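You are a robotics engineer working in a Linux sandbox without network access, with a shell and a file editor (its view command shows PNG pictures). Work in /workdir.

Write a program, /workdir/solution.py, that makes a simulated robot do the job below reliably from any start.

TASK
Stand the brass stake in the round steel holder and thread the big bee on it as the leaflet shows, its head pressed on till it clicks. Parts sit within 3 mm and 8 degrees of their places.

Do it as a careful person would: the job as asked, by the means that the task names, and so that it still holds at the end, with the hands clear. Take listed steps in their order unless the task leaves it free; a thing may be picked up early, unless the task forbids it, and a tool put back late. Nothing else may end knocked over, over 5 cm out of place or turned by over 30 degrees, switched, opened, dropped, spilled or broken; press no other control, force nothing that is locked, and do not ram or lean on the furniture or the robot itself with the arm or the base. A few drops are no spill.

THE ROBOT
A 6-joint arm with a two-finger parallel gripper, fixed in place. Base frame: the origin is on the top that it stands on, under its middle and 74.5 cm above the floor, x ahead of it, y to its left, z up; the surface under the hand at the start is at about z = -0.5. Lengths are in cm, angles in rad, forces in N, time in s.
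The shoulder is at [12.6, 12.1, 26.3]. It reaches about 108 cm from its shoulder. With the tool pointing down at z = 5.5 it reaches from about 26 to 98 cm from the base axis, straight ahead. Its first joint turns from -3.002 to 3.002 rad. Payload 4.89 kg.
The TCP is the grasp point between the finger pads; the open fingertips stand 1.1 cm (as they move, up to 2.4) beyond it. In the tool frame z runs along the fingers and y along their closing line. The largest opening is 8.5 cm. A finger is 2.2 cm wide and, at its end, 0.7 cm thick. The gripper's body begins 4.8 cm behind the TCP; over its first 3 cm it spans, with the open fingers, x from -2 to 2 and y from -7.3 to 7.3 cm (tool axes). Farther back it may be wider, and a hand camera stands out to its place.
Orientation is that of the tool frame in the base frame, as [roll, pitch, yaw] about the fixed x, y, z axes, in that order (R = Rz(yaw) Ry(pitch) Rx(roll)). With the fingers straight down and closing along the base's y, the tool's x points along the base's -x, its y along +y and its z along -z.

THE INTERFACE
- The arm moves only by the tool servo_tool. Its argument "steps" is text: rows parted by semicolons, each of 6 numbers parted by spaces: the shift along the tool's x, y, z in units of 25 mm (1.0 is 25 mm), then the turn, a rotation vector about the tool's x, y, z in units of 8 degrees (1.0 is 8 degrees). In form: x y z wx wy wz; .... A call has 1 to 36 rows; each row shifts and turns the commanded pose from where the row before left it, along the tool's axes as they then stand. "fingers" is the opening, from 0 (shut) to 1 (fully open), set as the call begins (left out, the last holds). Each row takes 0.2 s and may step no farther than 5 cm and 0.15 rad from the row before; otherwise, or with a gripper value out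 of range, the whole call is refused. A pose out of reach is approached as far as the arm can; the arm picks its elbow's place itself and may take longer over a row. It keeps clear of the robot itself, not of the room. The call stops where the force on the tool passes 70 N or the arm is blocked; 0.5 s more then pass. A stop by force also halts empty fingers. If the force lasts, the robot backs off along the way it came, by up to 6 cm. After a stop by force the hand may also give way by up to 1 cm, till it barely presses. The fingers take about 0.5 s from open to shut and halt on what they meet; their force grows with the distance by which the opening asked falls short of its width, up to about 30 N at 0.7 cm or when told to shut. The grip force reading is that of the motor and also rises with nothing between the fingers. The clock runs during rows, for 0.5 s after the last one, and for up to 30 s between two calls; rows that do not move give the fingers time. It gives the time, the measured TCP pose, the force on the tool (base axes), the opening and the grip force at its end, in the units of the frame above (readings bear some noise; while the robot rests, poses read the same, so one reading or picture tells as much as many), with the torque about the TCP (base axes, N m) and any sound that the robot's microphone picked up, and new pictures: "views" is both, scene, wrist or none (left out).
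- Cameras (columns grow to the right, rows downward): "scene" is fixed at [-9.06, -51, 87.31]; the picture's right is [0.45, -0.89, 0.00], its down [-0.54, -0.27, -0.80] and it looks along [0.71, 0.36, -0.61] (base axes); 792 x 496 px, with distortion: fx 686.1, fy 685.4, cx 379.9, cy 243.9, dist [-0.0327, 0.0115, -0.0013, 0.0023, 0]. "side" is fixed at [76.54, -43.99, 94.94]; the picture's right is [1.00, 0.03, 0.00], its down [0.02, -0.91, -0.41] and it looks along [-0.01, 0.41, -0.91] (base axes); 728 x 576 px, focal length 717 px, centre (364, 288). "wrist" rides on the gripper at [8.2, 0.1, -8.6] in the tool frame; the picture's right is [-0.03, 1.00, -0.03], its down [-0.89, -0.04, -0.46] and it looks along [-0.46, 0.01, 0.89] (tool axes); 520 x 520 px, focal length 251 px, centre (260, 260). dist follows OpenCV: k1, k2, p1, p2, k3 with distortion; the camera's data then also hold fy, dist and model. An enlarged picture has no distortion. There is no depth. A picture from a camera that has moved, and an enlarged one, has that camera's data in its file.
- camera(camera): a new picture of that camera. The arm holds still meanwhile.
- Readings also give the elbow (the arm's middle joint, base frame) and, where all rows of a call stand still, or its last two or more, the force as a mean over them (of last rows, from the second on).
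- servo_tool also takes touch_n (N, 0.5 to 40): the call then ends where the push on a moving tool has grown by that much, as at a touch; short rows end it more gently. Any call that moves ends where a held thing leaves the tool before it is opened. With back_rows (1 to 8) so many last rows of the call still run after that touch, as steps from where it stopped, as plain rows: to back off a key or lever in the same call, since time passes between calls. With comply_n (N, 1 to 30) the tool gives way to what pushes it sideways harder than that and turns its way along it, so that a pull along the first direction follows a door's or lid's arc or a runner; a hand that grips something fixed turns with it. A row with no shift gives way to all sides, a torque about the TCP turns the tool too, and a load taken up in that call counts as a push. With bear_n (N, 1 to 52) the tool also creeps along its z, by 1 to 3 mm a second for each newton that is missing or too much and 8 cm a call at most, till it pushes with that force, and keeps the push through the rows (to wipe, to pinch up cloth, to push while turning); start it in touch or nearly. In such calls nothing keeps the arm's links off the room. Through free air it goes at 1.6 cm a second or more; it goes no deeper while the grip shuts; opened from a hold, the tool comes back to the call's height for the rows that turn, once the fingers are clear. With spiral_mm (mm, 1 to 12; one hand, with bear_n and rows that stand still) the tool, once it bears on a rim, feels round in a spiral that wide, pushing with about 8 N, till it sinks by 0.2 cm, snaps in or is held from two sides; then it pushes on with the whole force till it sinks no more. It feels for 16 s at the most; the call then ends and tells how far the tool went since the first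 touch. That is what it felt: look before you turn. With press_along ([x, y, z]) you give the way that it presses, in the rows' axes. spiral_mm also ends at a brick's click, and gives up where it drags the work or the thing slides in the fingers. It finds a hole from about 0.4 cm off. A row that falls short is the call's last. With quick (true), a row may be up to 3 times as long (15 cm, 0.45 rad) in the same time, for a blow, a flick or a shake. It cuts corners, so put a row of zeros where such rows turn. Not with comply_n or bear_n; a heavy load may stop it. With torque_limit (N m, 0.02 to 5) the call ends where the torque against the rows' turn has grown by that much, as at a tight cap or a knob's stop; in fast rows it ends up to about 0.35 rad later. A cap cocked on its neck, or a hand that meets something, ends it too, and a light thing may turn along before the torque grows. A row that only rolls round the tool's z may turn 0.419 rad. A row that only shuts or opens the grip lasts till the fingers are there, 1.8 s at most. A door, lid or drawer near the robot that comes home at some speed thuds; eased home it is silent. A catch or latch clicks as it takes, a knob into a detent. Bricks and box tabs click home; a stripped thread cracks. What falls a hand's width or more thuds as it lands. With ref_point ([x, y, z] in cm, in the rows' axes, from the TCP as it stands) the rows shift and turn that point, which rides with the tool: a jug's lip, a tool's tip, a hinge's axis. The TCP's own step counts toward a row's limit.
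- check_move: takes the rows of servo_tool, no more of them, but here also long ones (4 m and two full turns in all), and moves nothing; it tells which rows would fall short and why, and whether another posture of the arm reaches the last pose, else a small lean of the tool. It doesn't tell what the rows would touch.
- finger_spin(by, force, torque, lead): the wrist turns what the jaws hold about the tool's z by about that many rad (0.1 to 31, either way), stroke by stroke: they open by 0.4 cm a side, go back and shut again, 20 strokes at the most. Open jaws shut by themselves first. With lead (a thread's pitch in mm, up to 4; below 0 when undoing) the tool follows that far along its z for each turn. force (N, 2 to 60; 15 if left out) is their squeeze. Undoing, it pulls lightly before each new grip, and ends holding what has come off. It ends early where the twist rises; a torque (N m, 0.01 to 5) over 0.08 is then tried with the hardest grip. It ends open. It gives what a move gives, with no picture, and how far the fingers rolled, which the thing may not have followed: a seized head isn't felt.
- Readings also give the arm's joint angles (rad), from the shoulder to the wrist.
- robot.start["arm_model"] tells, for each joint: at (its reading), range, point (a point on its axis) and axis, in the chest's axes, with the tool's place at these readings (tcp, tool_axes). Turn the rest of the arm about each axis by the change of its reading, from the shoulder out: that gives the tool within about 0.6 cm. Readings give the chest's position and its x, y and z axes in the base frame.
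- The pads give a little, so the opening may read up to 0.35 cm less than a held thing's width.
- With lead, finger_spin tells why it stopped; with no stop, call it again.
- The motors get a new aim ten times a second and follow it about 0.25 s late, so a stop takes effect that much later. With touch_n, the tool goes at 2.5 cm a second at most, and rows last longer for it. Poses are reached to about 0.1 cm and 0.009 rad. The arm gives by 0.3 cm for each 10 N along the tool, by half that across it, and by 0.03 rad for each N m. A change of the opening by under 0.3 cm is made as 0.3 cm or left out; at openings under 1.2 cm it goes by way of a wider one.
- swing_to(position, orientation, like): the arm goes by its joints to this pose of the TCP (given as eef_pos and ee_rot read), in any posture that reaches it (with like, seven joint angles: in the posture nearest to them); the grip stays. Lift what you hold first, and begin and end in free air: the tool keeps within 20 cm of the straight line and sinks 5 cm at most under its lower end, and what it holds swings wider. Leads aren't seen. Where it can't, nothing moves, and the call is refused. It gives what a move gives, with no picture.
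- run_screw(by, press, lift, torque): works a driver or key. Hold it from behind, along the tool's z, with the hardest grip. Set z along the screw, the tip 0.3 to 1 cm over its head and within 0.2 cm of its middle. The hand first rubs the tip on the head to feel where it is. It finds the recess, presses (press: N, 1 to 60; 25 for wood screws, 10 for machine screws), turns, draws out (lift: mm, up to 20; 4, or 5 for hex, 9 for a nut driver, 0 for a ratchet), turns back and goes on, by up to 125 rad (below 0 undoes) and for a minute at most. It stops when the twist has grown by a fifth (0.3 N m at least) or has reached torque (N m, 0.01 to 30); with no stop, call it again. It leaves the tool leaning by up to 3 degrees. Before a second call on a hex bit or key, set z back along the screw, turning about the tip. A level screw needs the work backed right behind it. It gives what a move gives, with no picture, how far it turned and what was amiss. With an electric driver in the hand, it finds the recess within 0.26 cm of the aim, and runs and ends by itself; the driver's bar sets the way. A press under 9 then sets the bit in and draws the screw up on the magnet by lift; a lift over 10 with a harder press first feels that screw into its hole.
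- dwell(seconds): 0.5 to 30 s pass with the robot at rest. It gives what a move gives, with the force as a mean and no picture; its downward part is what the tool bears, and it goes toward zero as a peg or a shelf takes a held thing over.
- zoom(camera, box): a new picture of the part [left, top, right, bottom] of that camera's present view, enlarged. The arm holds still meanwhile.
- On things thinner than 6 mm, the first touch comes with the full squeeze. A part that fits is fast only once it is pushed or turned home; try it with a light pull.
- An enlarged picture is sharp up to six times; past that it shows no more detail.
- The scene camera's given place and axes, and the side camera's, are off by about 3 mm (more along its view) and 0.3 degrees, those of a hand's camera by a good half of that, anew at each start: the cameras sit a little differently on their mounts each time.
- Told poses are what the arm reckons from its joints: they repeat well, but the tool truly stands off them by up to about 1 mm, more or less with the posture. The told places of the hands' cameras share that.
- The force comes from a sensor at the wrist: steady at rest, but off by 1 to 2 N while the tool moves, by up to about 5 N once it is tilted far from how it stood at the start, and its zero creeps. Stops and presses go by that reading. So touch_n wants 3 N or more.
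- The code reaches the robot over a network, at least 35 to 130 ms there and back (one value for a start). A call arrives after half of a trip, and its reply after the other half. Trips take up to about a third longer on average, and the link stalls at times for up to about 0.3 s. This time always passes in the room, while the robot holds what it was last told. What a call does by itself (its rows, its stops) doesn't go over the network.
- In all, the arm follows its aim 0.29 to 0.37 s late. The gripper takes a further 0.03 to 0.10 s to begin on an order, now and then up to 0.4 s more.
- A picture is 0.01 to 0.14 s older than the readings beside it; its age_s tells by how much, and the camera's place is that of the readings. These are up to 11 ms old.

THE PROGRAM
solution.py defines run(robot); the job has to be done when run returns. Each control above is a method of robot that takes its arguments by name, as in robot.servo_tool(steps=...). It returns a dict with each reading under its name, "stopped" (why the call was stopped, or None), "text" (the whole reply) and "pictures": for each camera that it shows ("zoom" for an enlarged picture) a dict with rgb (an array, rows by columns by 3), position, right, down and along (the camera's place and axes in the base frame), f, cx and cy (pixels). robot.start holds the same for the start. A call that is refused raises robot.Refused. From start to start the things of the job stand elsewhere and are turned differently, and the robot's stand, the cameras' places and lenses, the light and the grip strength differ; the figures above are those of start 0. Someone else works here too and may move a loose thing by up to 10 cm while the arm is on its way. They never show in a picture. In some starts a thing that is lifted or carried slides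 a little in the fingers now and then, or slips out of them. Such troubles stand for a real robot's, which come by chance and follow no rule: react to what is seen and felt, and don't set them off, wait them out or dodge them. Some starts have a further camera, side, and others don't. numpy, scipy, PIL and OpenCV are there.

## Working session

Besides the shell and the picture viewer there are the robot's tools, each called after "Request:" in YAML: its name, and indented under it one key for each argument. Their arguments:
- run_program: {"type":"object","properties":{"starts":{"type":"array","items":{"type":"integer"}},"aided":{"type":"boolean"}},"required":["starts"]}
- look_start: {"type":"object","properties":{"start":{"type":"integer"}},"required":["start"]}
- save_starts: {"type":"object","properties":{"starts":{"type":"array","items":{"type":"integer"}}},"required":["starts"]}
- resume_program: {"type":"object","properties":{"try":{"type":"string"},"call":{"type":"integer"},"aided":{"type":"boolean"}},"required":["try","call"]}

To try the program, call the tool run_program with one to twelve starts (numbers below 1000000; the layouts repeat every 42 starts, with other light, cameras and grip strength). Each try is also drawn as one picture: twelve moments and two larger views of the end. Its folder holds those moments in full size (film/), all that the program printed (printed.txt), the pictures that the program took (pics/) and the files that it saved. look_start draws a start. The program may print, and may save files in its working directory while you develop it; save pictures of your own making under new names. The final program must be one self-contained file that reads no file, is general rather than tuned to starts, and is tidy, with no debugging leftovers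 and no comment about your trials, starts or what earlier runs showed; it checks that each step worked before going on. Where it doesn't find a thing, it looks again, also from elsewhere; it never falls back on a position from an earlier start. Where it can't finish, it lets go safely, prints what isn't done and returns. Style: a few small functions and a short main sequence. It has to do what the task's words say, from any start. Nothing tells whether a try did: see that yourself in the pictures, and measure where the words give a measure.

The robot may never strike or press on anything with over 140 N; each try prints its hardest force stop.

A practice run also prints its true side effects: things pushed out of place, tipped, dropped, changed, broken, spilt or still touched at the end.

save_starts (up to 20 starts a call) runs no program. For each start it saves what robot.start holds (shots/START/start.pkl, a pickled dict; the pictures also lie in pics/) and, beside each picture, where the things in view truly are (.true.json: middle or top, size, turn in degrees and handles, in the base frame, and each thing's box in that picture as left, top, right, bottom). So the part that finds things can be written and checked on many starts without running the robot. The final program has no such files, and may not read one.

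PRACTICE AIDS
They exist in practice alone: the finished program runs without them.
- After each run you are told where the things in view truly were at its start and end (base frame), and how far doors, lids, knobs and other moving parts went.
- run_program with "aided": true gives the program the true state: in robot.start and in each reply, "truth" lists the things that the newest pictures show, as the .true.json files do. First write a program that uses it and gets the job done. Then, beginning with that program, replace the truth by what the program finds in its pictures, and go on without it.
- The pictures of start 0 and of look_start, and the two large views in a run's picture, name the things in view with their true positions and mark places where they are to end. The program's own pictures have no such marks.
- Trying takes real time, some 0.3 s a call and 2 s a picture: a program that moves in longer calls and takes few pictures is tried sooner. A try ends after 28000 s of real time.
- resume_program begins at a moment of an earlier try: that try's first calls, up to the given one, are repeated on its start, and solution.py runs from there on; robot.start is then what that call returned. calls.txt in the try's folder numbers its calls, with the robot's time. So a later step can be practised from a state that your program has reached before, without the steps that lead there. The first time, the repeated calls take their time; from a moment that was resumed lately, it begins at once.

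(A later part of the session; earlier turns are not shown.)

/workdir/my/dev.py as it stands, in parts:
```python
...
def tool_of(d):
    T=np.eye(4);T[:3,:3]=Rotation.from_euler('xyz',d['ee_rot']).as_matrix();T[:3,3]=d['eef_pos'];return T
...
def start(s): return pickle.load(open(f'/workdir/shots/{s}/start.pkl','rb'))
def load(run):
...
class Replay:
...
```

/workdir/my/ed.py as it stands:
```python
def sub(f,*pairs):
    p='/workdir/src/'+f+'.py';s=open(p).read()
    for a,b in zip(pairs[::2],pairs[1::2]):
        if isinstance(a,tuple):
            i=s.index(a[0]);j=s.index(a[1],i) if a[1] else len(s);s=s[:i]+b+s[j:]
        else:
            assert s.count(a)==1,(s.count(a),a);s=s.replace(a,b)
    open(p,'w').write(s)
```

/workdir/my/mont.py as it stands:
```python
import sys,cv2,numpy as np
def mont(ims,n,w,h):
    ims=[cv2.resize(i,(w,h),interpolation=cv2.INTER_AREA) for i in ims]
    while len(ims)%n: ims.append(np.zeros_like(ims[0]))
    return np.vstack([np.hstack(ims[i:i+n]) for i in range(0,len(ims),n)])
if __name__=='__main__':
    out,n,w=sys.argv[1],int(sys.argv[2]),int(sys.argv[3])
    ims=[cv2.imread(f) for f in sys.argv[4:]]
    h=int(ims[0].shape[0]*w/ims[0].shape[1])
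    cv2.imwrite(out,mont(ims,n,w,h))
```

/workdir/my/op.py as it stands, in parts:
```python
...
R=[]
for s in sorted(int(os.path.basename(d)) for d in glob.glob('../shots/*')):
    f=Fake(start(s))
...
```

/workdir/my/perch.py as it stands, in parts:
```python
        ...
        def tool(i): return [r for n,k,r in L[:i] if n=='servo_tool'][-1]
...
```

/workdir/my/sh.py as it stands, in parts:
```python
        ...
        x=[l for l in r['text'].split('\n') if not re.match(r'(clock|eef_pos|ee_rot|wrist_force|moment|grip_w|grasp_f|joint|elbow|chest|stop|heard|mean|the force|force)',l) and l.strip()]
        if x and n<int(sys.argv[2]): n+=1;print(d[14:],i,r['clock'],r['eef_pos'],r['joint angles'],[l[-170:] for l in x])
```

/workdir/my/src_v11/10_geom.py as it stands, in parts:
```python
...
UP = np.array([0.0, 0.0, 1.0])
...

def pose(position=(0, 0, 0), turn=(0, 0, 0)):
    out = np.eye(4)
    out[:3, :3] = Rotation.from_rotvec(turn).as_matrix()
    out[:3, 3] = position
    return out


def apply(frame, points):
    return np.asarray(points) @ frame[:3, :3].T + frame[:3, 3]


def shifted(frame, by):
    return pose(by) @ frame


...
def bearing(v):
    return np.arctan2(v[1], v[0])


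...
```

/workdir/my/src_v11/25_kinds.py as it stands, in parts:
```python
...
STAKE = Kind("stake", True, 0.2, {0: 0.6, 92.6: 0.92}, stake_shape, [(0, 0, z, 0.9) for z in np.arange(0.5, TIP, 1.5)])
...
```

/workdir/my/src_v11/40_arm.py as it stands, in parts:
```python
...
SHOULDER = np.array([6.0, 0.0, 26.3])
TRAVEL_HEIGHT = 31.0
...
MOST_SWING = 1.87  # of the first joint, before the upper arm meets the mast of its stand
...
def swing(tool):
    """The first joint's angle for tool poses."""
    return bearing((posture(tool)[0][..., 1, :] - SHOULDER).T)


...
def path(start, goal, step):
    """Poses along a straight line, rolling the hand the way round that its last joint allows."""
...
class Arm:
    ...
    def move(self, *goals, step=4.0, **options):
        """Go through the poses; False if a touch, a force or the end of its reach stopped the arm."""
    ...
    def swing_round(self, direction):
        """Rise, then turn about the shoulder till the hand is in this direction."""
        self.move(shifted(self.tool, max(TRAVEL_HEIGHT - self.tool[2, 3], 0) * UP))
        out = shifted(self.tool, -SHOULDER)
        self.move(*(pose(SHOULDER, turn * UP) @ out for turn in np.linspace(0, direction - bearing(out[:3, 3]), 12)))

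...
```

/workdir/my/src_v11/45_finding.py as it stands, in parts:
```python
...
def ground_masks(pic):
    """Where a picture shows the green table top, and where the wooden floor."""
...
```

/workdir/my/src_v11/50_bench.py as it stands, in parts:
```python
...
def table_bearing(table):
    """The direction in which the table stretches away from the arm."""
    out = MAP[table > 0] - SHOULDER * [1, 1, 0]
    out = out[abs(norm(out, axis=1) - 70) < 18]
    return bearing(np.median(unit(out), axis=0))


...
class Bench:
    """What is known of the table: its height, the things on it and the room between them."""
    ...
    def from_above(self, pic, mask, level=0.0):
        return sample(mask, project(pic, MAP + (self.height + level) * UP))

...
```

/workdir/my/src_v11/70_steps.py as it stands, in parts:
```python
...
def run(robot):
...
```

```bash
cd /workdir; ls runs/053_start4231 | head -20; cat my/rec.py; cat my/calls.py; cat my/dev.py; head -c 1500 runs/053_start4231/calls.txt
```

```text
calls.txt
film
film.png
pics
printed.txt
rec.pkl
solution.py


import pickle, traceback, io, contextlib
np.set_printoptions(precision=2,suppress=True,linewidth=200)
class Recorder:
    def __init__(s,robot):
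        s.r=robot; s.Refused=robot.Refused; s.log=[]; s.start=s.keep('start',{},robot.start)
    def keep(s,name,kw,reply):
        slim={k:v for k,v in reply.items() if k!='pictures'}
        slim['pictures']={c:{k:v for k,v in p.items() if k!='rgb'} for c,p in (reply.get('pictures') or {}).items()}
        s.log.append((name,kw,slim)); s.truth=reply.get('truth')
        return {k:v for k,v in reply.items() if k!='truth'}
    def __getattr__(s,name):
        return lambda **kw: s.keep(name,kw,getattr(s.r,name)(**kw))
plain_run=run
def run(robot):
    rec=Recorder(robot)
    try: plain_run(rec)
    finally: pickle.dump(rec.log,open('rec.pkl','wb'))
import sys,pickle,glob,numpy as np
L=pickle.load(open(glob.glob(f'/workdir/runs/{sys.argv[1]}')[0]+'/rec.pkl','rb'))
for i in range(int(sys.argv[2]),min(len(L),int(sys.argv[3])+1)):
    n,k,r=L[i]
    if 'eef_pos' in r: print(i,r['clock'],k.get('steps','').count(';')+1,{a:round(b,2) for a,b in k.items() if a!='steps'} or '',r['eef_pos'],r['wrist_force'],r['grip_width'],r.get('heard',''),(r['stopped'] or '')[:90])
    else: print(i,n,[(t['name'][-9:],t['centre'],t['yaw'],t['tilt']) for t in r.get('truth') or [] if len(sys.argv)>4 and any(a in t['name'] for a in sys.argv[4:])] or '')
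import glob,pickle,json,os,sys,time
for f in sorted(glob.glob(os.environ.get('SRC','/workdir/src')+'/*.py')): exec(compile(open(f).read(),f,'exec'))
np.set_printoptions(precision=3,suppress=True,linewidth=200)
from mont import mont
def draw(pic,shape,frame,im=None,col=(0,0,255),k=1):
    if im is None: im=cv2.resize(pic['rgb'][...,::-1].copy(),None,fx=k,fy=k,interpolation=cv2.INTER_CUBIC)
    for p in seen_outline(pic,shape,frame)[1]: cv2.circle(im,tuple(np.round(((p+.5)*k-.5)*16).astype(int)),16,col,-1,cv2.LINE_AA,4)
    return im
def tool_of(d):
    T=np.eye(4);T[:3,:3]=Rotation.from_euler('xyz',d['ee_rot']).as_matrix();T[:3,3]=d['eef_pos'];return T
def oldlog(r):
    L=pickle.load(open(glob.glob(f'/workdir/runs/{r:03d}_*/log.pkl')[0],'rb'))
    for e in L:
        T=np.eye(4);T[:3,:3]=e['R'];T[:3,3]=e['pos'];e['T']=T
    return L
def truth(s):
    out={}
    for f in glob.glob(f'/workdir/shots/{s}/pics/*.true.json'):
        for t in json.load(open(f))['things']: out[(t['name'],tuple(t['centre']))]=t
    return list(out.values())
def start(s): return pickle.load(open(f'/workdir/shots/{s}/start.pkl','rb'))
def load(run):
    d=glob.glob(f'/workdir/runs/{run}')[0]; L=pickle.load(open(d+'/rec.pkl','rb'))
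    for name,kw,r in L:
        for c,p in r['pictures'].items(): p['dir']=d
    Z=sorted(glob.glob(d+'/pics/*_zoom.png'),key=lambda f:int(os.path.basename(f).split('_')[0])); zs=[r['pictures']['zoom'] for n,k,r in L if n=='zoom']
    for p,f in zip(zs,Z[len(Z)-len(zs):]): p['rgb']=cv2.imread(f)[...,::-1].copy(); p['file']=f
    for c,p in L[0][2]['pictures'].items(): p['rgb']=cv2.imread(sorted(glob.glob(d+f'/pics/*_{c}.png'))[0])[...,::-1].copy()
    for n,k,r in L:
        if n=='camera':
            for c,p in r['pictures'].items(): p['rgb']=cv2.imread(sorted(glob.glob(d+f'/pics/*_{c}.png'))[0])[...,::-1].copy()
    return L
class Replay:
    class Refused(Exception): pass
    class End(BaseException): pass
    def __init__(s,run): s.L=load(run); s.i=0; s.start=s.L[0][2]; s.truth=s.start.get('truth')
    def __getattr__(s,name):
        def f(**kw):
            s.i+=1
            if s.i>=len(s.L) or s.L[s.i][0]!=name: raise s.End(f'{s.i} {name}')
            if s.L[s.i][2]['pictures']: s.truth=s.L[s.i][2].get('truth')
            return s.L[s.i][2]
        return f
def hand_angles(tool):
    return wrap(bearing(tool[:3, 1]) + np.pi / 2), np.arctan2(tool[2, 0], -tool[2, 2])


1 0.1 s camera
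2 0.2 s camera
3 1.7 s servo_tool
4 4.9 s servo_tool
5 6.6 s servo_tool
6 7.8 s servo_tool
7 7.9 s camera
8 9.1 s servo_tool
9 12.5 s servo_tool
10 14.3 s servo_tool
11 15.3 s servo_tool
12 15.4 s camera
13 16.6 s servo_tool
14 20.0 s servo_tool
15 21.8 s servo_tool
16 22.8 s servo_tool
17 24.6 s servo_tool
```

```bash
cd /workdir/my; cat > t1.py <<'E'
from dev import *
L=pickle.load(open('../runs/053_start4231/rec.pkl','rb'))
for i,(n,k,r) in enumerate(L[:12]):
    if 'eef_pos' in r:
        T=tool_of(r); print(i,r['eef_pos'],r.get('joint angles') or [v for k,v in r.items() if 'joint' in k],r.get('elbow'),round(float(swing(T)),3),r['stopped'], r['text'][:200].replace('\n',' ') if r['stopped'] else '')
print(L[0][2]['arm_model'])
# table bearings & start radii over all shots
R=[]
for s in sorted(int(os.path.basename(d)) for d in glob.glob('../shots/*')):
    st=start(s);T=tool_of(st)
    b=Bench.__new__(Bench);b.height=-.5
    sc=st['pictures']['scene']
    tb=table_bearing(b.from_above(sc,ground_masks(sc)[0]))
    R.append((s,s%42,np.degrees(tb),np.degrees(bearing(T[:3,3]-SHOULDER)),norm((T[:3,3]-SHOULDER)[:2]),T[2,3],float(swing(T))))
R=np.array(R);print(len(R));print(R[np.argsort(R[:,2])][:14].round(1));print(R[np.argsort(R[:,2])][-8:].round(1));print(R[np.argsort(R[:,4])][:10].round(1)); print(R.min(0),R.max(0))
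E
python t1.py
```

```text
0 [28.82, -25.97, 25.89] [-1.248, -0.328, 0.0, 2.332, 2.004, 1.571, -1.246] [2.31, 13.2, 66.51] -1.248 None 
3 [28.84, -25.95, 31.02] [-1.246, -0.384, 0.0, 2.225, 1.841, 1.571, -1.246] [1.6, 15.3, 65.7] -1.247 None 
4 [8.85, -34.41, 31.0] [-1.883, -0.384, 0.0, 2.225, 1.841, 1.574, -1.248] [11.59, 14.9, 65.69] -1.884 None 
5 [9.4, -34.41, 30.98] [-1.868, -0.382, 0.0, 2.225, 1.843, 1.574, -1.232] [11.3, 14.88, 65.7] -1.868 None 
6 [9.0, -36.93, 31.03] [-1.866, -0.323, 0.0, 2.194, 1.894, 1.562, -1.089] [10.59, 12.7, 66.59] -1.866 None 
8 [9.0, -36.92, 31.03] [-1.866, -0.323, 0.0, 2.194, 1.894, 1.562, -1.091] [10.59, 12.7, 66.59] -1.867 None 
9 [9.01, -36.92, 31.02] [-1.866, -0.323, 0.0, 2.194, 1.894, 1.562, -1.091] [10.59, 12.7, 66.59] -1.866 None 
10 [9.01, -36.92, 31.03] [-1.866, -0.323, 0.0, 2.194, 1.894, 1.562, -1.091] [10.59, 12.7, 66.59] -1.866 None 
11 [9.0, -36.92, 31.03] [-1.866, -0.323, 0.0, 2.194, 1.894, 1.562, -1.091] [10.59, 12.7, 66.59] -1.867 None 
{'at': [-1.24704, -0.32847, 0.0, 2.33211, 2.00346, 1.57132, -1.24651], 'range': [[-2.96706, 2.96706], [-1.65806, 1.95477], [0.0, 0.0], [0.03491, 2.86234], [-1.15192, 4.76475], [-2.96706, 2.96706], [-3.05433, 3.05433]], 'point': [[6.0, 0.0, 0.0], [19.08, 4.39, 0.0], [19.08, 4.39, 0.0], [2.3, 13.22, 40.23], [13.62, -20.52, 23.79], [25.66, -16.48, 23.79], [28.84, -25.96, 13.79]], 'axis': [[0.0, 0.0, 1.0], [0.9481, 0.3181, 0.0], [0.0, 0.0, 0.0], [0.9481, 0.3181, 0.0], [-0.9481, -0.3181, 0.0], [-0.3181, 0.9481, 0.0001], [-0.0005, -0.0001, -1.0]], 'slides': [False, False, False, False, False, False, False], 'tcp': [28.83, -25.96, -0.42], 'tool_axes': [[-1.0, 0.0006, 0.0005], [0.0006, 1.0, -0.0001], [-0.0005, -0.0001, -1.0]]}
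74
[[     2.       2.     -89.8    -95.3     62.2     31.6     -1.9]
 [  4231.      31.     -89.     -48.7     34.6     25.9     -1.2]
 [    44.       2.     -87.6    -64.9     50.      26.8     -1.4]
 [ 78901.      25.     -86.     -50.4     55.3     29.2     -1.1]
 [    25.      25.     -85.8    -91.8     45.9     30.1     -1.9]
 [    31.      31.     -85.5   -100.1     59.7     34.8     -2. ]
 [    35.      35.     -83.8   -100.9     56.9     35.7     -2. ]
 [  1001.      35.     -83.5    -49.      41.1     27.1     -1.2]
 [999999.      21.     -83.1    -91.8     49.9     29.3     -1.9]
 [    36.      36.     -81.9    -93.2     44.9     27.3     -1.9]
 [    11.      11.     -78.6    -56.7     45.2     33.3     -1.3]
 [    21.      21.     -78.5   -100.5     56.8     30.3     -2. ]
 [    34.      34.     -78.5   -115.      79.9     43.5     -2.2]
 [    29.      29.     -78.1    -32.2     42.3     25.3     -0.9]]
[[   24.     24.     16.     51.4    43.5    24.1     0.6]
 [45678.     24.     16.1    -9.7    38.9    29.6    -0.5]
 [    6.      6.     16.4    18.8    43.8    29.8     0. ]
 [    8.      8.     16.9    59.     44.1    29.      0.7]
 [   16.     16.     83.9    68.8    49.7    30.3     0.9]
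 [   22.     22.     84.9    62.1    54.8    27.      0.8]
 [   38.     38.     89.8   126.5    53.2    32.6     2. ]
 [   32.     32.     90.7    76.6    44.8    32.7     1. ]]
[[  4231.      31.     -89.     -48.7     34.6     25.9     -1.2]
 [    46.       4.       0.4     23.7     37.7     33.6      0. ]
 [123456.      18.      -8.7    -12.9     38.9     33.9     -0.6]
 [ 45678.      24.      16.1     -9.7     38.9     29.6     -0.5]
 [    39.      39.      11.1    -13.9     39.      28.2     -0.6]
 [678901.      13.      -9.6    -42.      39.      31.8     -1.1]
 [345678.      18.      -6.8     13.4     39.1     26.2     -0.1]
 [    13.      13.      -5.2      2.      39.2     27.5     -0.3]
 [    15.      15.       7.3     27.9     39.4     31.4      0.1]
 [567890.       8.      13.2     -3.3     39.9     30.1     -0.4]]
[   0.       0.     -89.821 -114.978   34.572   22.44    -2.175] [999999.        41.        90.707    126.488     79.925     43.51       1.953]
```

View /workdir/runs/053_start4231/film.png

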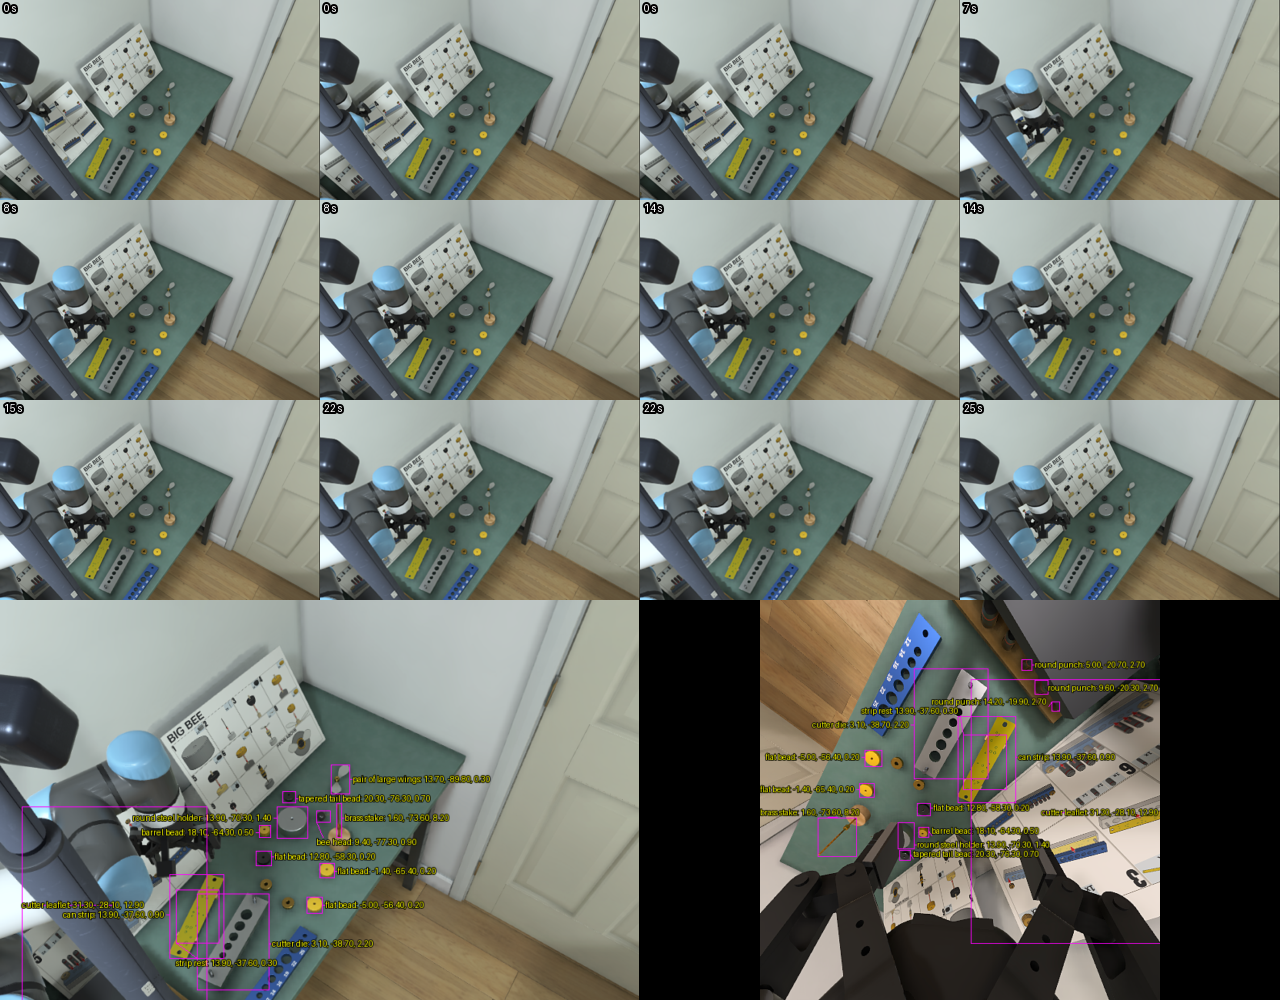

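```bash
cd /workdir/my; cat > t1.py <<'E'
from dev import *
L=pickle.load(open('../runs/053_start4231/rec.pkl','rb'))
for i in (4,6,9):
    print(i,L[i][2]['text'][:700].replace('\n',' | '))
print(L[0][2]['pictures']['scene']['position'])
for s in (2,44,78901,25,31,35,34,1001,38,32,0):
    st=start(s);print(s,np.round(st['pictures']['scene']['position'],1),st['elbow'],[v for k,v in st.items() if 'joint' in k])
E
python t1.py
```

```text
4 clock: 4.9 | eef_pos: [8.85, -34.41, 31.0] | ee_rot: [-3.142, -0.004, 2.504] | wrist_force: [0.7, 0.1, -1.0] | moment: [0.0, 0.1, 0.0] | grip_width: 8.51 | grasp_force: 0.0 | joint angles: [-1.883, -0.384, 0.0, 2.225, 1.841, 1.574, -1.248] | elbow: [11.59, 14.9, 65.69] | out of reach, approached as far as the arm can: row 12 (row 12: the arm would meet the robot's body; short by 2.2 cm and 0.07 rad) | joints allow a turn about the tool's z of: [4.189, -1.745] | chest position: [0.0, 0.0, 26.29] | chest axes: [[1.0, 0.0, 0.0], [0.0, 1.0, 0.0], [0.0, 0.0, 1.0]]
6 clock: 7.8 | eef_pos: [9.0, -36.93, 31.03] | ee_rot: [-3.126, 0.018, 2.365] | wrist_force: [0.8, 0.9, 0.1] | moment: [-0.12, 0.12, 0.01] | grip_width: 8.51 | grasp_force: 0.0 | joint angles: [-1.866, -0.323, 0.0, 2.194, 1.894, 1.562, -1.089] | elbow: [10.59, 12.7, 66.59] | out of reach, approached as far as the arm can: row 2 (row 2: the arm would meet the robot's body; short by 2.4 cm and 0.122 rad) | joints allow a turn about the tool's z of: [4.014, -1.92] | chest position: [0.0, 0.0, 26.29] | chest axes: [[1.0, 0.0, 0.0], [0.0, 1.0, 0.0], [0.0, 0.0, 1.0]]
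9 clock: 12.5 | eef_pos: [9.01, -36.92, 31.02] | ee_rot: [-3.126, 0.019, 2.367] | wrist_force: [0.7, 1.3, 0.0] | moment: [-0.18, 0.12, 0.0] | grip_width: 8.51 | grasp_force: 0.1 | joint angles: [-1.866, -0.323, 0.0, 2.194, 1.894, 1.562, -1.091] | elbow: [10.59, 12.7, 66.59] | joints allow a turn about the tool's z of: [4.014, -1.92] | chest position: [0.0, 0.0, 26.29] | chest axes: [[1.0, 0.0, 0.0], [0.0, 1.0, 0.0], [0.0, 0.0, 1.0]]
[-44.27 -13.1  115.65]
2 [-70.   33.   98.8] [2.7, -12.6, 66.8] [[-1.881, 0.312, 0.0, 1.543, 1.857, 1.571, -1.883]]
44 [-28.5 -31.6  87. ] [7.2, -3.0, 68.7] [[-1.403, 0.075, 0.0, 1.965, 2.042, 1.569, -1.403]]
78901 [-40.5 -24.6  74.1] [9.8, -6.29, 68.21] [[-1.124, 0.173, 0.0, 1.782, 1.957, 1.571, -1.126]]
25 [-41.4 -31.4  73.8] [7.5, 2.21, 68.72] [[-1.899, -0.059, 0.0, 2.009, 1.948, 1.571, -1.899]]
31 [ 25.4 -26.5  78. ] [2.79, -9.4, 67.61] [[-1.974, 0.236, 0.0, 1.557, 1.792, 1.571, -1.972]]
35 [ -3.8 -87.5  95. ] [3.69, -6.61, 68.19] [[-2.0, 0.164, 0.0, 1.62, 1.784, 1.571, -2.0]]
34 [ 24.4  18.2 100.6] [-11.6, -26.69, 54.39] [[-2.175, 0.85, 0.0, 0.375, 1.225, 1.571, -2.175]]
1001 [-21.5 -30.2  91.6] [4.2, 6.31, 68.31] [[-1.187, -0.154, 0.0, 2.171, 2.019, 1.571, -1.187]]
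38 [40.8  1.  73.8] [3.81, 3.51, 68.61] [[1.953, 0.096, 0.0, 1.78, 1.878, 1.571, 1.953]]
32 [53.4  8.8 60.2] [3.02, -3.61, 68.59] [[1.033, -0.108, 0.0, 1.981, 1.871, 1.571, 1.033]]
0 [ -9.1 -51.   87.3] [6.9, 0.29, 68.8] [[-0.499, 0.016, 0.0, 1.916, 1.934, 1.571, -0.501]]
```

```bash
cd /workdir/my; cat > e.py <<'E'
from ed import sub
sub('40_arm',('    def swing_round','    def grip'),'''    def swing_round(self, direction):
        """Rise, then turn about the shoulder toward this direction, stopping well short of the mast."""
        self.move(shifted(self.tool, max(TRAVEL_HEIGHT - self.tool[2, 3], 0) * UP))
        out, now = shifted(self.tool, -SHOULDER), swing(self.tool)
        end = np.clip(now + direction - bearing(out[:3, 3]), -0.9 * MOST_SWING, 0.9 * MOST_SWING)
        self.move(*(pose(SHOULDER, turn * UP) @ out for turn in np.linspace(0, end - now, 12)))

''')
sub('50_bench','[(0, 0), (-7, -5), (3, 3)]','[(0, 0), (-7, 5), (3, -3)]')
E
python e.py; python op.py; python calls.py 053_start999999 100 160 stake | cut -c1-200; cat ../runs/053_start999999/printed.txt
```

```text
start swing0 turn after roll spare radius
[ 0.    -2.175  0.024  0.013  0.278  1.39  34.579]
[999999.         1.953      2.175      1.848      2.176     36.109     48.384]
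[[     2.        -1.881      1.881      1.848      1.882     23.086     48.384]
 [    21.        -1.991      1.991      1.651      1.99      28.012     48.384]
 [    25.        -1.899      1.899      1.778      1.899     36.109     45.893]
 [    31.        -1.973      1.973      1.773      1.973     23.52      48.384]
 [    34.        -2.175      2.175      1.651      2.176      1.39      48.384]
 [    35.        -1.999      1.999      1.744      2.001     25.304     48.384]
 [    36.        -1.93       1.93       1.711      1.931     36.109     44.871]
 [    38.         1.953      1.953      1.311      1.952     30.257     48.384]
 [ 50001.        -2.095      2.095      1.619      2.094      7.538     48.384]
 [999999.        -1.876      1.876      1.731      1.872     33.94      48.384]]
100 171.7 2 {'touch_n': 10} [25.67, -81.46, 5.83] [1.7, -0.6, -2.4] 3.92  
101 174.1 2 {'touch_n': 5} [25.68, -81.45, 2.28] [1.1, -0.4, -2.3] 3.92  
102 175.5 2 {'fingers': 0.0} [25.68, -81.46, 2.29] [1.6, -0.5, -1.9] 2.4  
103 177.3 5  [25.71, -81.47, 5.79] [1.4, -0.6, -3.1] 2.4  
104 185.4 36  [25.16, -60.2, 3.66] [1.5, -0.7, -5.0] 2.4  
105 186.5 1  [25.16, -60.2, 3.67] [1.7, -0.4, -5.0] 2.4  
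106 zoom [('ass stake', [17.8, -74.8, 8.2], -41.0, 2), ('take rest', [17.8, -75.0, 1.1], -56.0, 0)]
107 188.0 2  [25.12, -60.28, 3.57] [1.6, -0.6, -4.7] 2.4  
108 189.8 2 {'touch_n': 4} [25.14, -60.18, 1.61] [1.3, -0.9, -4.9] 2.4  
109 191.2 2 {'fingers': 0.46} [25.14, -60.18, 1.61] [1.3, -0.7, -4.6] 3.88  
110 193.2 6  [25.16, -60.14, 6.0] [1.5, -0.9, -5.5] 3.88  
111 196.3 8  [25.2, -60.11, 31.05] [1.3, -0.7, -5.3] 3.88  
112 201.5 22 {'fingers': 0.22} [17.68, -74.64, 19.7] [-1.0, 0.2, -0.6] 1.88  
113 202.9 3  [23.17, -75.52, 22.11] [-0.8, 0.4, -0.9] 1.88  
114 zoom [('ass stake', [17.8, -74.8, 8.2], -41.0, 2), ('take rest', [17.8, -75.0, 1.1], -56.0, 0)]
115 204.6 4  [12.11, -75.56, 21.95] [-0.5, 0.4, -0.8] 1.88  
116 zoom [('ass stake', [17.8, -74.8, 8.2], -41.0, 2), ('take rest', [17.8, -75.0, 1.1], -56.0, 0)]
117 208.3 3 {'touch_n': 10} [17.72, -74.62, 19.75] [-1.1, -0.1, -0.6] 1.88  
118 211.2 3 {'touch_n': 5} [17.7, -74.65, 14.76] [-0.9, -0.2, -0.3] 1.88  
119 212.7 2 {'fingers': 0.0} [17.7, -74.65, 14.77] [-1.0, -0.1, 0.0] 0.4  
120 214.5 5  [17.63, -74.53, 18.26] [-0.9, 0.1, -0.9] 0.4  
121 zoom [('ass stake', [17.8, -75.1, 8.3], -45.0, 1), ('take rest', [17.9, -75.1, 1.1], -56.0, 0)]
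122 zoom [('ass stake', [17.8, -75.1, 8.3], -45.0, 1), ('take rest', [17.9, -75.1, 1.1], -56.0, 0)]
123 220.1 14  [24.58, -97.86, 22.64] [-0.5, 0.2, -0.7] 0.4  
124 zoom [('ass stake', [24.7, -97.7, 12.6], -35.0, 4), ('take rest', [17.9, -75.1, 1.1], -56.0, 0)]
125 zoom [('ass stake', [24.7, -97.7, 12.6], -35.0, 4), ('take rest', [17.9, -75.1, 1.1], -56.0, 0)]
126 zoom [('ass stake', [24.7, -97.7, 12.6], -35.0, 4), ('take rest', [17.9, -75.1, 1.1], -56.0, 0)]
127 224.7 3  [24.55, -97.86, 21.5] [-0.5, 0.1, -0.7] 0.4  
128 226.0 2 {'touch_n': 4} [24.56, -97.85, 21.01] [-0.3, -0.5, 0.3] 0.4  stopped in row 1: the force on the tool changed by as much as was asked; the commanded pos
129 227.2 2  [24.64, -97.87, 23.07] [-0.6, 0.4, -1.2] 0.4  
130 zoom [('ass stake', [24.7, -97.6, 13.1], -35.0, 5), ('take rest', [17.9, -75.1, 1.1], -56.0, 0)]
131 zoom [('ass stake', [24.7, -97.6, 13.1], -35.0, 5), ('take rest', [17.9, -75.1, 1.1], -56.0, 0)]
132 zoom [('ass stake', [24.7, -97.6, 13.1], -35.0, 5), ('take rest', [17.9, -75.1, 1.1], -56.0, 0)]
133 231.9 3  [24.57, -97.84, 21.51] [-0.4, 0.2, -1.0] 0.4  
134 233.2 2 {'touch_n': 4} [24.68, -97.93, 20.98] [-0.4, -0.1, 0.2] 0.4  stopped in row 1: the force on the tool changed by as much as was asked; the commanded pos
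135 234.4 2  [24.5, -97.78, 23.11] [-0.8, 0.0, -0.9] 0.4  
136 zoom [('ass stake', [24.6, -97.6, 13.1], -35.0, 5), ('take rest', [17.9, -75.1, 1.1], -56.0, 0)]
137 zoom [('ass stake', [24.6, -97.6, 13.1], -35.0, 5), ('take rest', [17.9, -75.1, 1.1], -56.0, 0)]
138 zoom [('ass stake', [24.6, -97.6, 13.1], -35.0, 5), ('take rest', [17.9, -75.1, 1.1], -56.0, 0)]
139 238.7 3  [24.54, -98.02, 21.49] [-0.7, -0.3, -0.6] 0.4  
140 240.0 2 {'touch_n': 4} [24.58, -98.03, 20.95] [-0.7, -0.4, 0.3] 0.4  stopped in row 1: the force on the tool changed by as much as was asked; the commanded pos
141 241.2 2  [24.61, -97.82, 23.1] [-0.3, 0.1, -1.2] 0.4  
142 zoom [('ass stake', [24.7, -97.6, 13.1], -35.0, 5), ('take rest', [17.9, -75.1, 1.1], -56.0, 0)]
143 zoom [('ass stake', [24.7, -97.6, 13.1], -35.0, 5), ('take rest', [17.9, -75.1, 1.1], -56.0, 0)]
144 zoom [('ass stake', [24.7, -97.6, 13.1], -35.0, 5), ('take rest', [17.9, -75.1, 1.1], -56.0, 0)]
145 245.7 3  [24.78, -97.85, 21.45] [-0.5, -0.1, -1.2] 0.4  
146 247.1 2 {'touch_n': 4} [24.78, -97.87, 20.96] [-0.5, -0.4, 0.5] 0.4  stopped in row 1: the force on the tool changed by as much as was asked; the commanded pos
147 248.3 2  [24.63, -97.81, 23.1] [-0.4, 0.0, -1.1] 0.4  
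148 zoom [('ass stake', [24.7, -97.6, 13.1], -34.0, 5), ('take rest', [17.9, -75.1, 1.1], -56.0, 0)]
149 zoom [('ass stake', [24.7, -97.6, 13.1], -34.0, 5), ('take rest', [17.9, -75.1, 1.1], -56.0, 0)]
150 zoom [('ass stake', [24.7, -97.6, 13.1], -34.0, 5), ('take rest', [17.9, -75.1, 1.1], -56.0, 0)]
151 252.7 3  [24.49, -97.63, 21.43] [-0.5, 0.0, -1.2] 0.4  
152 254.1 2 {'touch_n': 4} [24.5, -97.68, 20.95] [0.2, -0.5, -0.1] 0.4  stopped in row 1: the force on the tool changed by as much as was asked; the commanded pos
153 255.3 2  [24.69, -97.83, 23.05] [-0.3, -0.4, -1.5] 0.4  
154 257.3 13  [20.39, -83.95, 25.02] [-0.6, 0.2, -0.9] 0.0 thud stopped in row 7: the held thing left the tool; the commanded pose is now the measured one
155 258.7 2 {'fingers': 0.22} [20.38, -83.95, 25.03] [-0.2, 0.1, -0.6] 1.88  
156 260.7 5  [20.4, -83.94, 30.99] [-0.7, 0.0, -1.3] 1.88  
157 262.5 5  [20.39, -83.94, 30.99] [-0.7, -0.2, -1.0] 1.88  
158 265.9 13 {'fingers': 1.0} [15.56, -54.23, 30.99] [0.1, -0.5, 0.0] 8.48  
159 zoom [('ass stake', [27.4, -88.9, 0.1], -140.0, 92), ('take rest', [17.9, -75.1, 1.1], -56.0, 0)]
160 zoom [('ass stake', [27.4, -88.9, 0.1], -140.0, 92), ('take rest', [17.9, -75.1, 1.1], -56.0, 0)]
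Setback: the head slipped out of the fingers.
Setback: the stake does not go into its place.
Setback: the stake slipped out of the fingers.
Setback: the stake slipped out of the fingers.
```

```bash
cd /workdir/my; python calls.py 053_start999999 124 124 holder | cut -c1-300; python - <<'E'
import pickle
L=pickle.load(open('/workdir/runs/053_start999999/rec.pkl','rb'))
for i in (124,130,136):
  for t in L[i][2]['truth']:
    if 'holder' in t['name'] or 'brass stake' in t['name']: print(i,t)
print(L[123][2]['ee_rot'],L[127][2]['ee_rot'],L[128][2]['ee_rot'],L[133][2]['ee_rot'])
E
cat > t1.py <<'E'
from dev import *
L=load('053_start999999')
ims=[cv2.resize(L[i][2]['pictures']['zoom']['rgb'][...,::-1],(420,420)) for i in (124,125,126,130,131,132)]
cv2.imwrite('o.png',np.vstack([np.hstack(ims[:3]),np.hstack(ims[3:])]))
E
python t1.py; grep -n "def socket_of" -A12 ../src/*.py; grep -n "HOLE" ../src/2*.py
```

```text
124 zoom [('el holder', [24.7, -97.7, 1.3], 162.0, 0)]
124 {'name': 'round steel holder', 'centre': [24.7, -97.7, 1.3], 'size': [7.6, 7.6, 3.4], 'yaw': 162.0, 'tilt': 0, 'foot_top_z': [-0.4, 3.0]}
124 {'name': 'brass stake', 'centre': [24.7, -97.7, 12.6], 'size': [1.2, 1.2, 16.0], 'yaw': -35.0, 'tilt': 4, 'foot_top_z': [4.6, 20.7]}
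130 {'name': 'round steel holder', 'centre': [24.7, -97.7, 1.3], 'size': [7.6, 7.6, 3.4], 'yaw': 162.0, 'tilt': 0, 'foot_top_z': [-0.4, 3.0]}
130 {'name': 'brass stake', 'centre': [24.7, -97.6, 13.1], 'size': [1.2, 1.2, 16.0], 'yaw': -35.0, 'tilt': 5, 'foot_top_z': [5.0, 21.1]}
136 {'name': 'round steel holder', 'centre': [24.7, -97.7, 1.3], 'size': [7.6, 7.6, 3.4], 'yaw': 162.0, 'tilt': 0, 'foot_top_z': [-0.4, 3.0]}
136 {'name': 'brass stake', 'centre': [24.6, -97.6, 13.1], 'size': [1.2, 1.2, 16.0], 'yaw': -35.0, 'tilt': 5, 'foot_top_z': [5.1, 21.1]}
[-3.141, 0.475, 1.749] [-3.133, 0.471, 1.753] [-3.133, 0.473, 1.752] [3.141, 0.476, 1.749]
../src/45_finding.py:110:def socket_of(base):
../src/45_finding.py-111-    """Pose of a stake that stands upright in the rest or the holder."""
../src/45_finding.py-112-    return pose(base.frame[:3, 3] + (STAKE.rests[0] - base.rest_height()) * UP)
../src/45_finding.py-113-
../src/45_finding.py-114-
../src/45_finding.py-115-SWAY = np.r_[freedom((0, 0, 0), (0.075, 0.075, 0)), freedom((0.1, 0.1, 0.2))]
../src/45_finding.py-116-
../src/45_finding.py-117-
../src/45_finding.py-118-def stake_standing_in(pic, base):
../src/45_finding.py-119-    stake = Thing(STAKE, *match([pic], stake_top_shape, [socket_of(base)], SWAY))
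../src/45_finding.py-120-    return [stake] if stake.quality > 0.35 else []
../src/45_finding.py-121-
../src/45_finding.py-122-
../src/20_shapes.py:104:TIP, COLLAR_TOP, HOLE_DEPTH = 16.0, 7.0, 2.8  # along the stake from its foot
```

View /workdir/my/o.png

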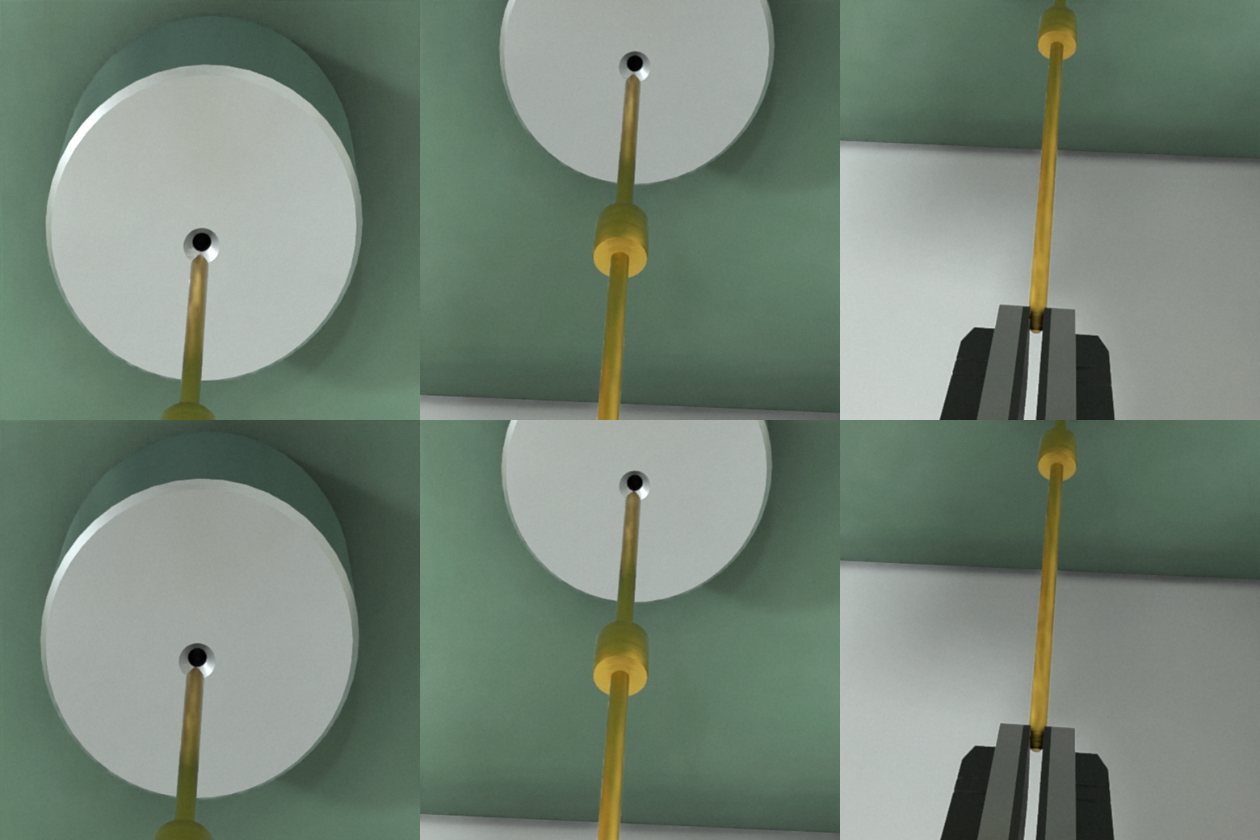

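```bash
cd /workdir/my; cat ht.py; cat ../src/30_match.py; sed -n 95,150p ../src/20_shapes.py; ls *.pkl
```

```text
"""held head test: yaw error after sight_held from wrong guesses"""
from dev import *
import dev,multiprocessing as mp
D=pickle.load(open('hh.pkl','rb'))
def mk(o):
    arm=Arm.__new__(Arm);arm.camera_error=np.zeros(3);q=[]
    def look(*a):
        pic,f=q.pop(0);pic=dict(pic,rgb=cv2.imread(f)[...,::-1].copy())
        pic['position']=pic['position']-arm.tool[:3,:3]@arm.camera_error
        arm.last=dict(pic,fingers=finger_mask(pic,arm.tool,arm.width));return arm.last
    arm.look=look;arm.grip=lambda *a:None;arm.tool=o['caltool'];arm.width=8.5;q+=o['cal'];arm.calibrate()
    arm.tool,arm.width=o['tool'],o['w']
    return arm,q
def one(o):
    arm,q=mk(o);t=o['t'];errs=[];ims=[]
    for e in (0,8,-8,25,-25):
        F=pose(np.array(t['centre'])-.62*UP,np.radians(t['yaw']+e)*UP);H=inv(arm.tool)@F;H[1,3]=0
        arm.held=Thing(HEAD,H);q.append((o['pic'],o['file']));ok=sight_held(arm)
        errs.append((np.degrees(bearing((arm.tool@arm.held.frame)[:3,0]))-t['yaw']+90)%180-90 if ok else np.nan)
        if e==8: im=cv2.resize(draw(arm.last,head_shape,arm.tool@arm.held.frame)[40:400,80:440],(330,330))
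    return '%s %d tilt %d lean %.0f'%(o['run'],o['i'],t['tilt'],np.degrees(hand_angles(arm.tool)[1])),np.array(errs),im
if __name__=='__main__':
    R=mp.Pool(2).map(one,D)
    for n,(a,e,im) in enumerate(R):
        if '-q' not in sys.argv or not abs(e).max()<2: print(n,a,e.round(1))
    E=np.array([r[1] for r in R]);print('rms',np.sqrt(np.nanmean(E**2,0)).round(2))
    order=np.argsort(-abs(E[:,1]))[:8]
    cv2.imwrite('o.png',np.vstack([np.hstack([R[i][2] for i in order[k:k+4]]) for k in (0,4)]));print(order)
# ---------------------------------------------------------------- outline matching

def edge_strength(pic, blur, pixels, normals, widths):
    """Height of the colour step across an outline, and what is left of it beyond the step along it."""
    if blur not in pic:
        smooth = cv2.GaussianBlur(pic["rgb"].astype(np.float32), (0, 0), blur)
        pic[blur] = [cv2.Sobel(smooth, cv2.CV_32F, dx, 1 - dx, scale=0.31 * blur) for dx in (1, 0)]
    flank = normals * (np.maximum(widths, blur) * (widths > 0))[:, None]
    nx, ny = normals.T[:, :, None].astype(np.float32)
    (ax, ay), (bx, by) = ([sample(g, pixels + side) for g in pic[blur]] for side in (flank, -flank))
    product = ((ax * nx + ay * ny) * (bx * nx + by * ny)).sum(-1)
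    across = np.sqrt(np.maximum(np.where(widths > 0, -product, product), 0))
    along = np.sqrt(abs(((ax * ny - ay * nx) * (bx * ny - by * nx)).sum(-1)))
    return across, np.maximum(across - 2 * along - 2, 0)


def seen_outline(pic, shape, frame):
    """A shape's outline as far as it is in the picture: points, pixels, normals and half widths."""
    outline = shape(apply(inv(frame), pic["position"]))
    points = apply(frame, outline[:, :3])
    pixels = project(pic, points)
    along = unit(project(pic, apply(frame, outline[:, :3] + 0.01 * outline[:, 3:6])) - pixels)
    widths = outline[:, 6] * pic["f"] / ((points - pic["position"]) @ pic["along"])
    keep = ((pixels > 3) & (pixels < np.array(pic["rgb"].shape[1::-1]) - 4)).all(1)
    if "fingers" in pic:
        keep &= sample(pic["fingers"], pixels[None])[0] == 0
    return points[keep], pixels[keep], along[keep, ::-1] * [1, -1], widths[keep]


def flow(frame, modes, points):
    """Motion of the points under each mode (a shift and a turn about the frame's origin)."""
    return modes[:, None, :3] + np.cross(modes[:, None, 3:], points - frame[:3, 3])


def nudged(frame, twist):
    return shifted(pose(turn=twist[3:]) @ shifted(frame, -frame[:3, 3]), frame[:3, 3] + twist[:3])


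def coarse_match(pic, shape, frame, modes):
    """Best placing of the outline on a grid over the first two modes, and its score."""
    points, pixels, normals, widths = (v[::2] for v in seen_outline(pic, shape, frame))
    if len(points) < 10:
        return frame, 0.0
    motion = flow(frame, modes[:2], points)
    spans = norm(project(pic, points + motion) - pixels, axis=-1).max(1)
    axes = [np.linspace(-1, 1, 2 * min(int(s / 3) + 1, 35) + 1) for s in spans]
    grid = np.stack(np.meshgrid(*axes), -1).reshape(-1, 2)
    _, clean = edge_strength(pic, 3.0, project(pic, points + np.tensordot(grid, motion, 1)), normals, widths)
    score = (clean / (clean + 15)).mean(1)
    return nudged(frame, grid[score.argmax()] @ modes[:2]), score.max()


def edge_offsets(pic, shape, frame, modes, reach):
    """Per outline point: the distance to the likeliest edge, its change per mode, and its weight."""
    points, pixels, normals, widths = seen_outline(pic, shape, frame)
    if len(points) == 0:
        return np.zeros(1), np.zeros((1, len(modes))), np.zeros(1)
    steps = np.linspace(-reach, reach, 41)
    across, clean = edge_strength(pic, 1.2, pixels + steps[:, None, None] * normals, normals, widths)
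    peaks = (across == ndimage.maximum_filter1d(across, 5, axis=0, mode="constant", cval=1e9))
    trust = peaks * clean / (clean + 15)
    best = (trust * np.exp(-(steps[:, None] / reach) ** 2)).argmax(0)
    slopes = ((project(pic, points + 0.01 * flow(frame, modes, points)) - pixels) * normals).sum(-1).T / 0.01
    return steps[best], slopes, trust[best, np.arange(len(best))]


def refine(pics, shape, frame, modes):
    """Pull the outline onto the edges; gives the pose and the share of the outline that found one."""
    moved = np.zeros(len(modes))
    for reach in (9, 7, 5, 4, 3, 3):
        found = [edge_offsets(pic, shape, frame, modes, reach) for pic in pics]
        offset, slopes, trust = (np.concatenate(v) for v in zip(*found))
        step = np.zeros(len(modes))
        for _ in range(5):
            weight = 0.3 * trust / (1 + ((offset - slopes @ step) / (0.3 * reach)) ** 2) ** 2
            step = np.linalg.solve((slopes.T * weight) @ slopes + np.eye(len(modes)),
                                   (slopes.T * weight) @ offset - moved)
        moved += step
        frame = nudged(frame, step @ modes)
    return frame, np.mean((abs(offset - slopes @ step) < 1.5) & (trust > 0.25))


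def match(pics, shape, guesses, modes, tries=1):
    """Fit a shape to the pictures, from the most promising of some guessed poses."""
    starts = sorted((coarse_match(pics[0], shape, guess, modes) for guess in guesses), key=lambda fit: -fit[1])
    return max((refine(pics, shape, frame, modes) for frame, _ in starts[:tries]), key=lambda fit: fit[1])


def freedom(shifts, turns=(0, 0, 0), axes=np.eye(4)):
    """Modes of a fit: how far it may shift along and turn about each of the axes."""
    modes = np.kron(np.eye(2), axes[:3, :3].T) * np.r_[shifts, turns][:, None]
    return modes[modes.any(1)]


    """A pointed end of the stake, up to z = 0."""
    outline = silhouette([(-1.0, 0.2), (-0.23, 0.2), (0.0, 0.077)], eye, 0.025)
    return outline[outline[:, 2] > -0.6]


def rod_shape(low, high):
    return lambda eye: polyline([low * UP, high * UP], 0.1, 0.2)


TIP, COLLAR_TOP, HOLE_DEPTH = 16.0, 7.0, 2.8  # along the stake from its foot
collar_shape = placed(turned(both_ends([(0.54, 0.6), (0.58, 0.56)]), [(0.58, 0.56)]), pose(6.4 * UP))
tip_shape = placed(point_shape, pose(TIP * UP))
stake_top_shape = together(collar_shape, rod_shape(COLLAR_TOP + 0.2, TIP - 0.6), tip_shape)
stake_shape = together(stake_top_shape, rod_shape(0.6, 4.6), placed(point_shape, pose(turn=(np.pi, 0, 0))))


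def pads_shape(opening):
    """Straight edges of the finger pads in the tool frame."""
    y, z = opening / 2, fingertip(opening)
    edges = np.array([[(0.7, y, z), (-0.7, y, z)], [(-1.1, y, z - 0.4), (-1.1, y, z - 3.2)],
                      [(1.1, y + 0.66, z - 0.4), (1.1, y + 0.66, z - 3.5)]])
    return lambda eye: np.concatenate([polyline(e * [1, side, 1], 0.04) for e in edges for side in (1, -1)])


hd.pkl
hh.pkl
hs.pkl
k317.pkl
perch.pkl
sd.pkl
wide.pkl
```

```bash
cd /workdir/my; cat > t2.py <<'E'
import os
os.environ['SRC']='/workdir/my/src_v11'
from dev import *
import dev
R=Replay('053_start999999')
plain=dev.match;orig=dev.sight_held;S=[]
def sh(arm):
    if arm.held.kind is not STAKE: return orig(arm)
    got=[]
    def m(pics,shape,g,modes,tries=1):
        r=plain(pics,shape,g,modes,tries);got.append((r,pics));return r
    dev.match=m;H=arm.held.frame.copy();ok=orig(arm);dev.match=plain
    piv=arm.tool@pose(1.5*UP)
    t=[t for t in R.truth if t['name']=='brass stake'][0]
    print(R.i,t['centre'],t['tilt'],t['foot_top_z'])
    for (f,q),pics in got:
        F=f@inv(piv)@arm.tool@H;print('   ',round(q,2),apply(F,8*UP),F[:3,3],np.degrees(np.arccos(F[2,2])).round(1))
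    S.append(dict(i=R.i,tool=arm.tool,H=H,pics=[{k:v for k,v in p.items() if isinstance(k,str)} for p in pics],t=t))
    if R.i>140: raise Replay.End
    return ok
dev.sight_held=sh
try: dev.run(R)
except Replay.End as e: print(e)
pickle.dump(S,open('st9.pkl','wb'))
E
time python t2.py
```

```text
Setback: the head slipped out of the fingers.
122 [17.8, -75.1, 8.3] 1 [0.3, 16.3]
    0.18 [ 17.72  -74.814  11.755] [ 17.811 -75.152   3.763] 2.5
    0.74 [ 17.756 -75.083   8.201] [ 17.836 -75.683   0.224] 4.3
126 [24.7, -97.7, 12.6] 4 [4.6, 20.7]
    0.74 [ 24.605 -97.706  12.575] [ 24.625 -97.734   4.575] 0.2
    0.76 [ 24.626 -97.843  12.427] [ 24.625 -97.727   4.427] 0.8
132 [24.7, -97.6, 13.1] 5 [5.0, 21.1]
    0.71 [ 24.627 -97.566  13.002] [ 24.597 -97.488   5.002] 0.6
    0.76 [ 24.651 -97.731  12.818] [ 24.595 -97.479   4.822] 1.8
138 [24.6, -97.6, 13.1] 5 [5.1, 21.1]
    0.72 [ 24.485 -97.528  13.053] [ 24.491 -97.466   5.053] 0.4
    0.72 [ 24.494 -97.585  12.992] [ 24.49  -97.455   4.993] 0.9
144 [24.7, -97.6, 13.1] 5 [5.1, 21.1]
    0.72 [ 24.619 -97.597  13.038] [ 24.601 -97.572   5.038] 0.2
    0.77 [ 24.648 -97.791  12.831] [ 24.597 -97.548   4.835] 1.8

real	1m1.053s
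user	1m15.160s
sys	0m0.876s
```

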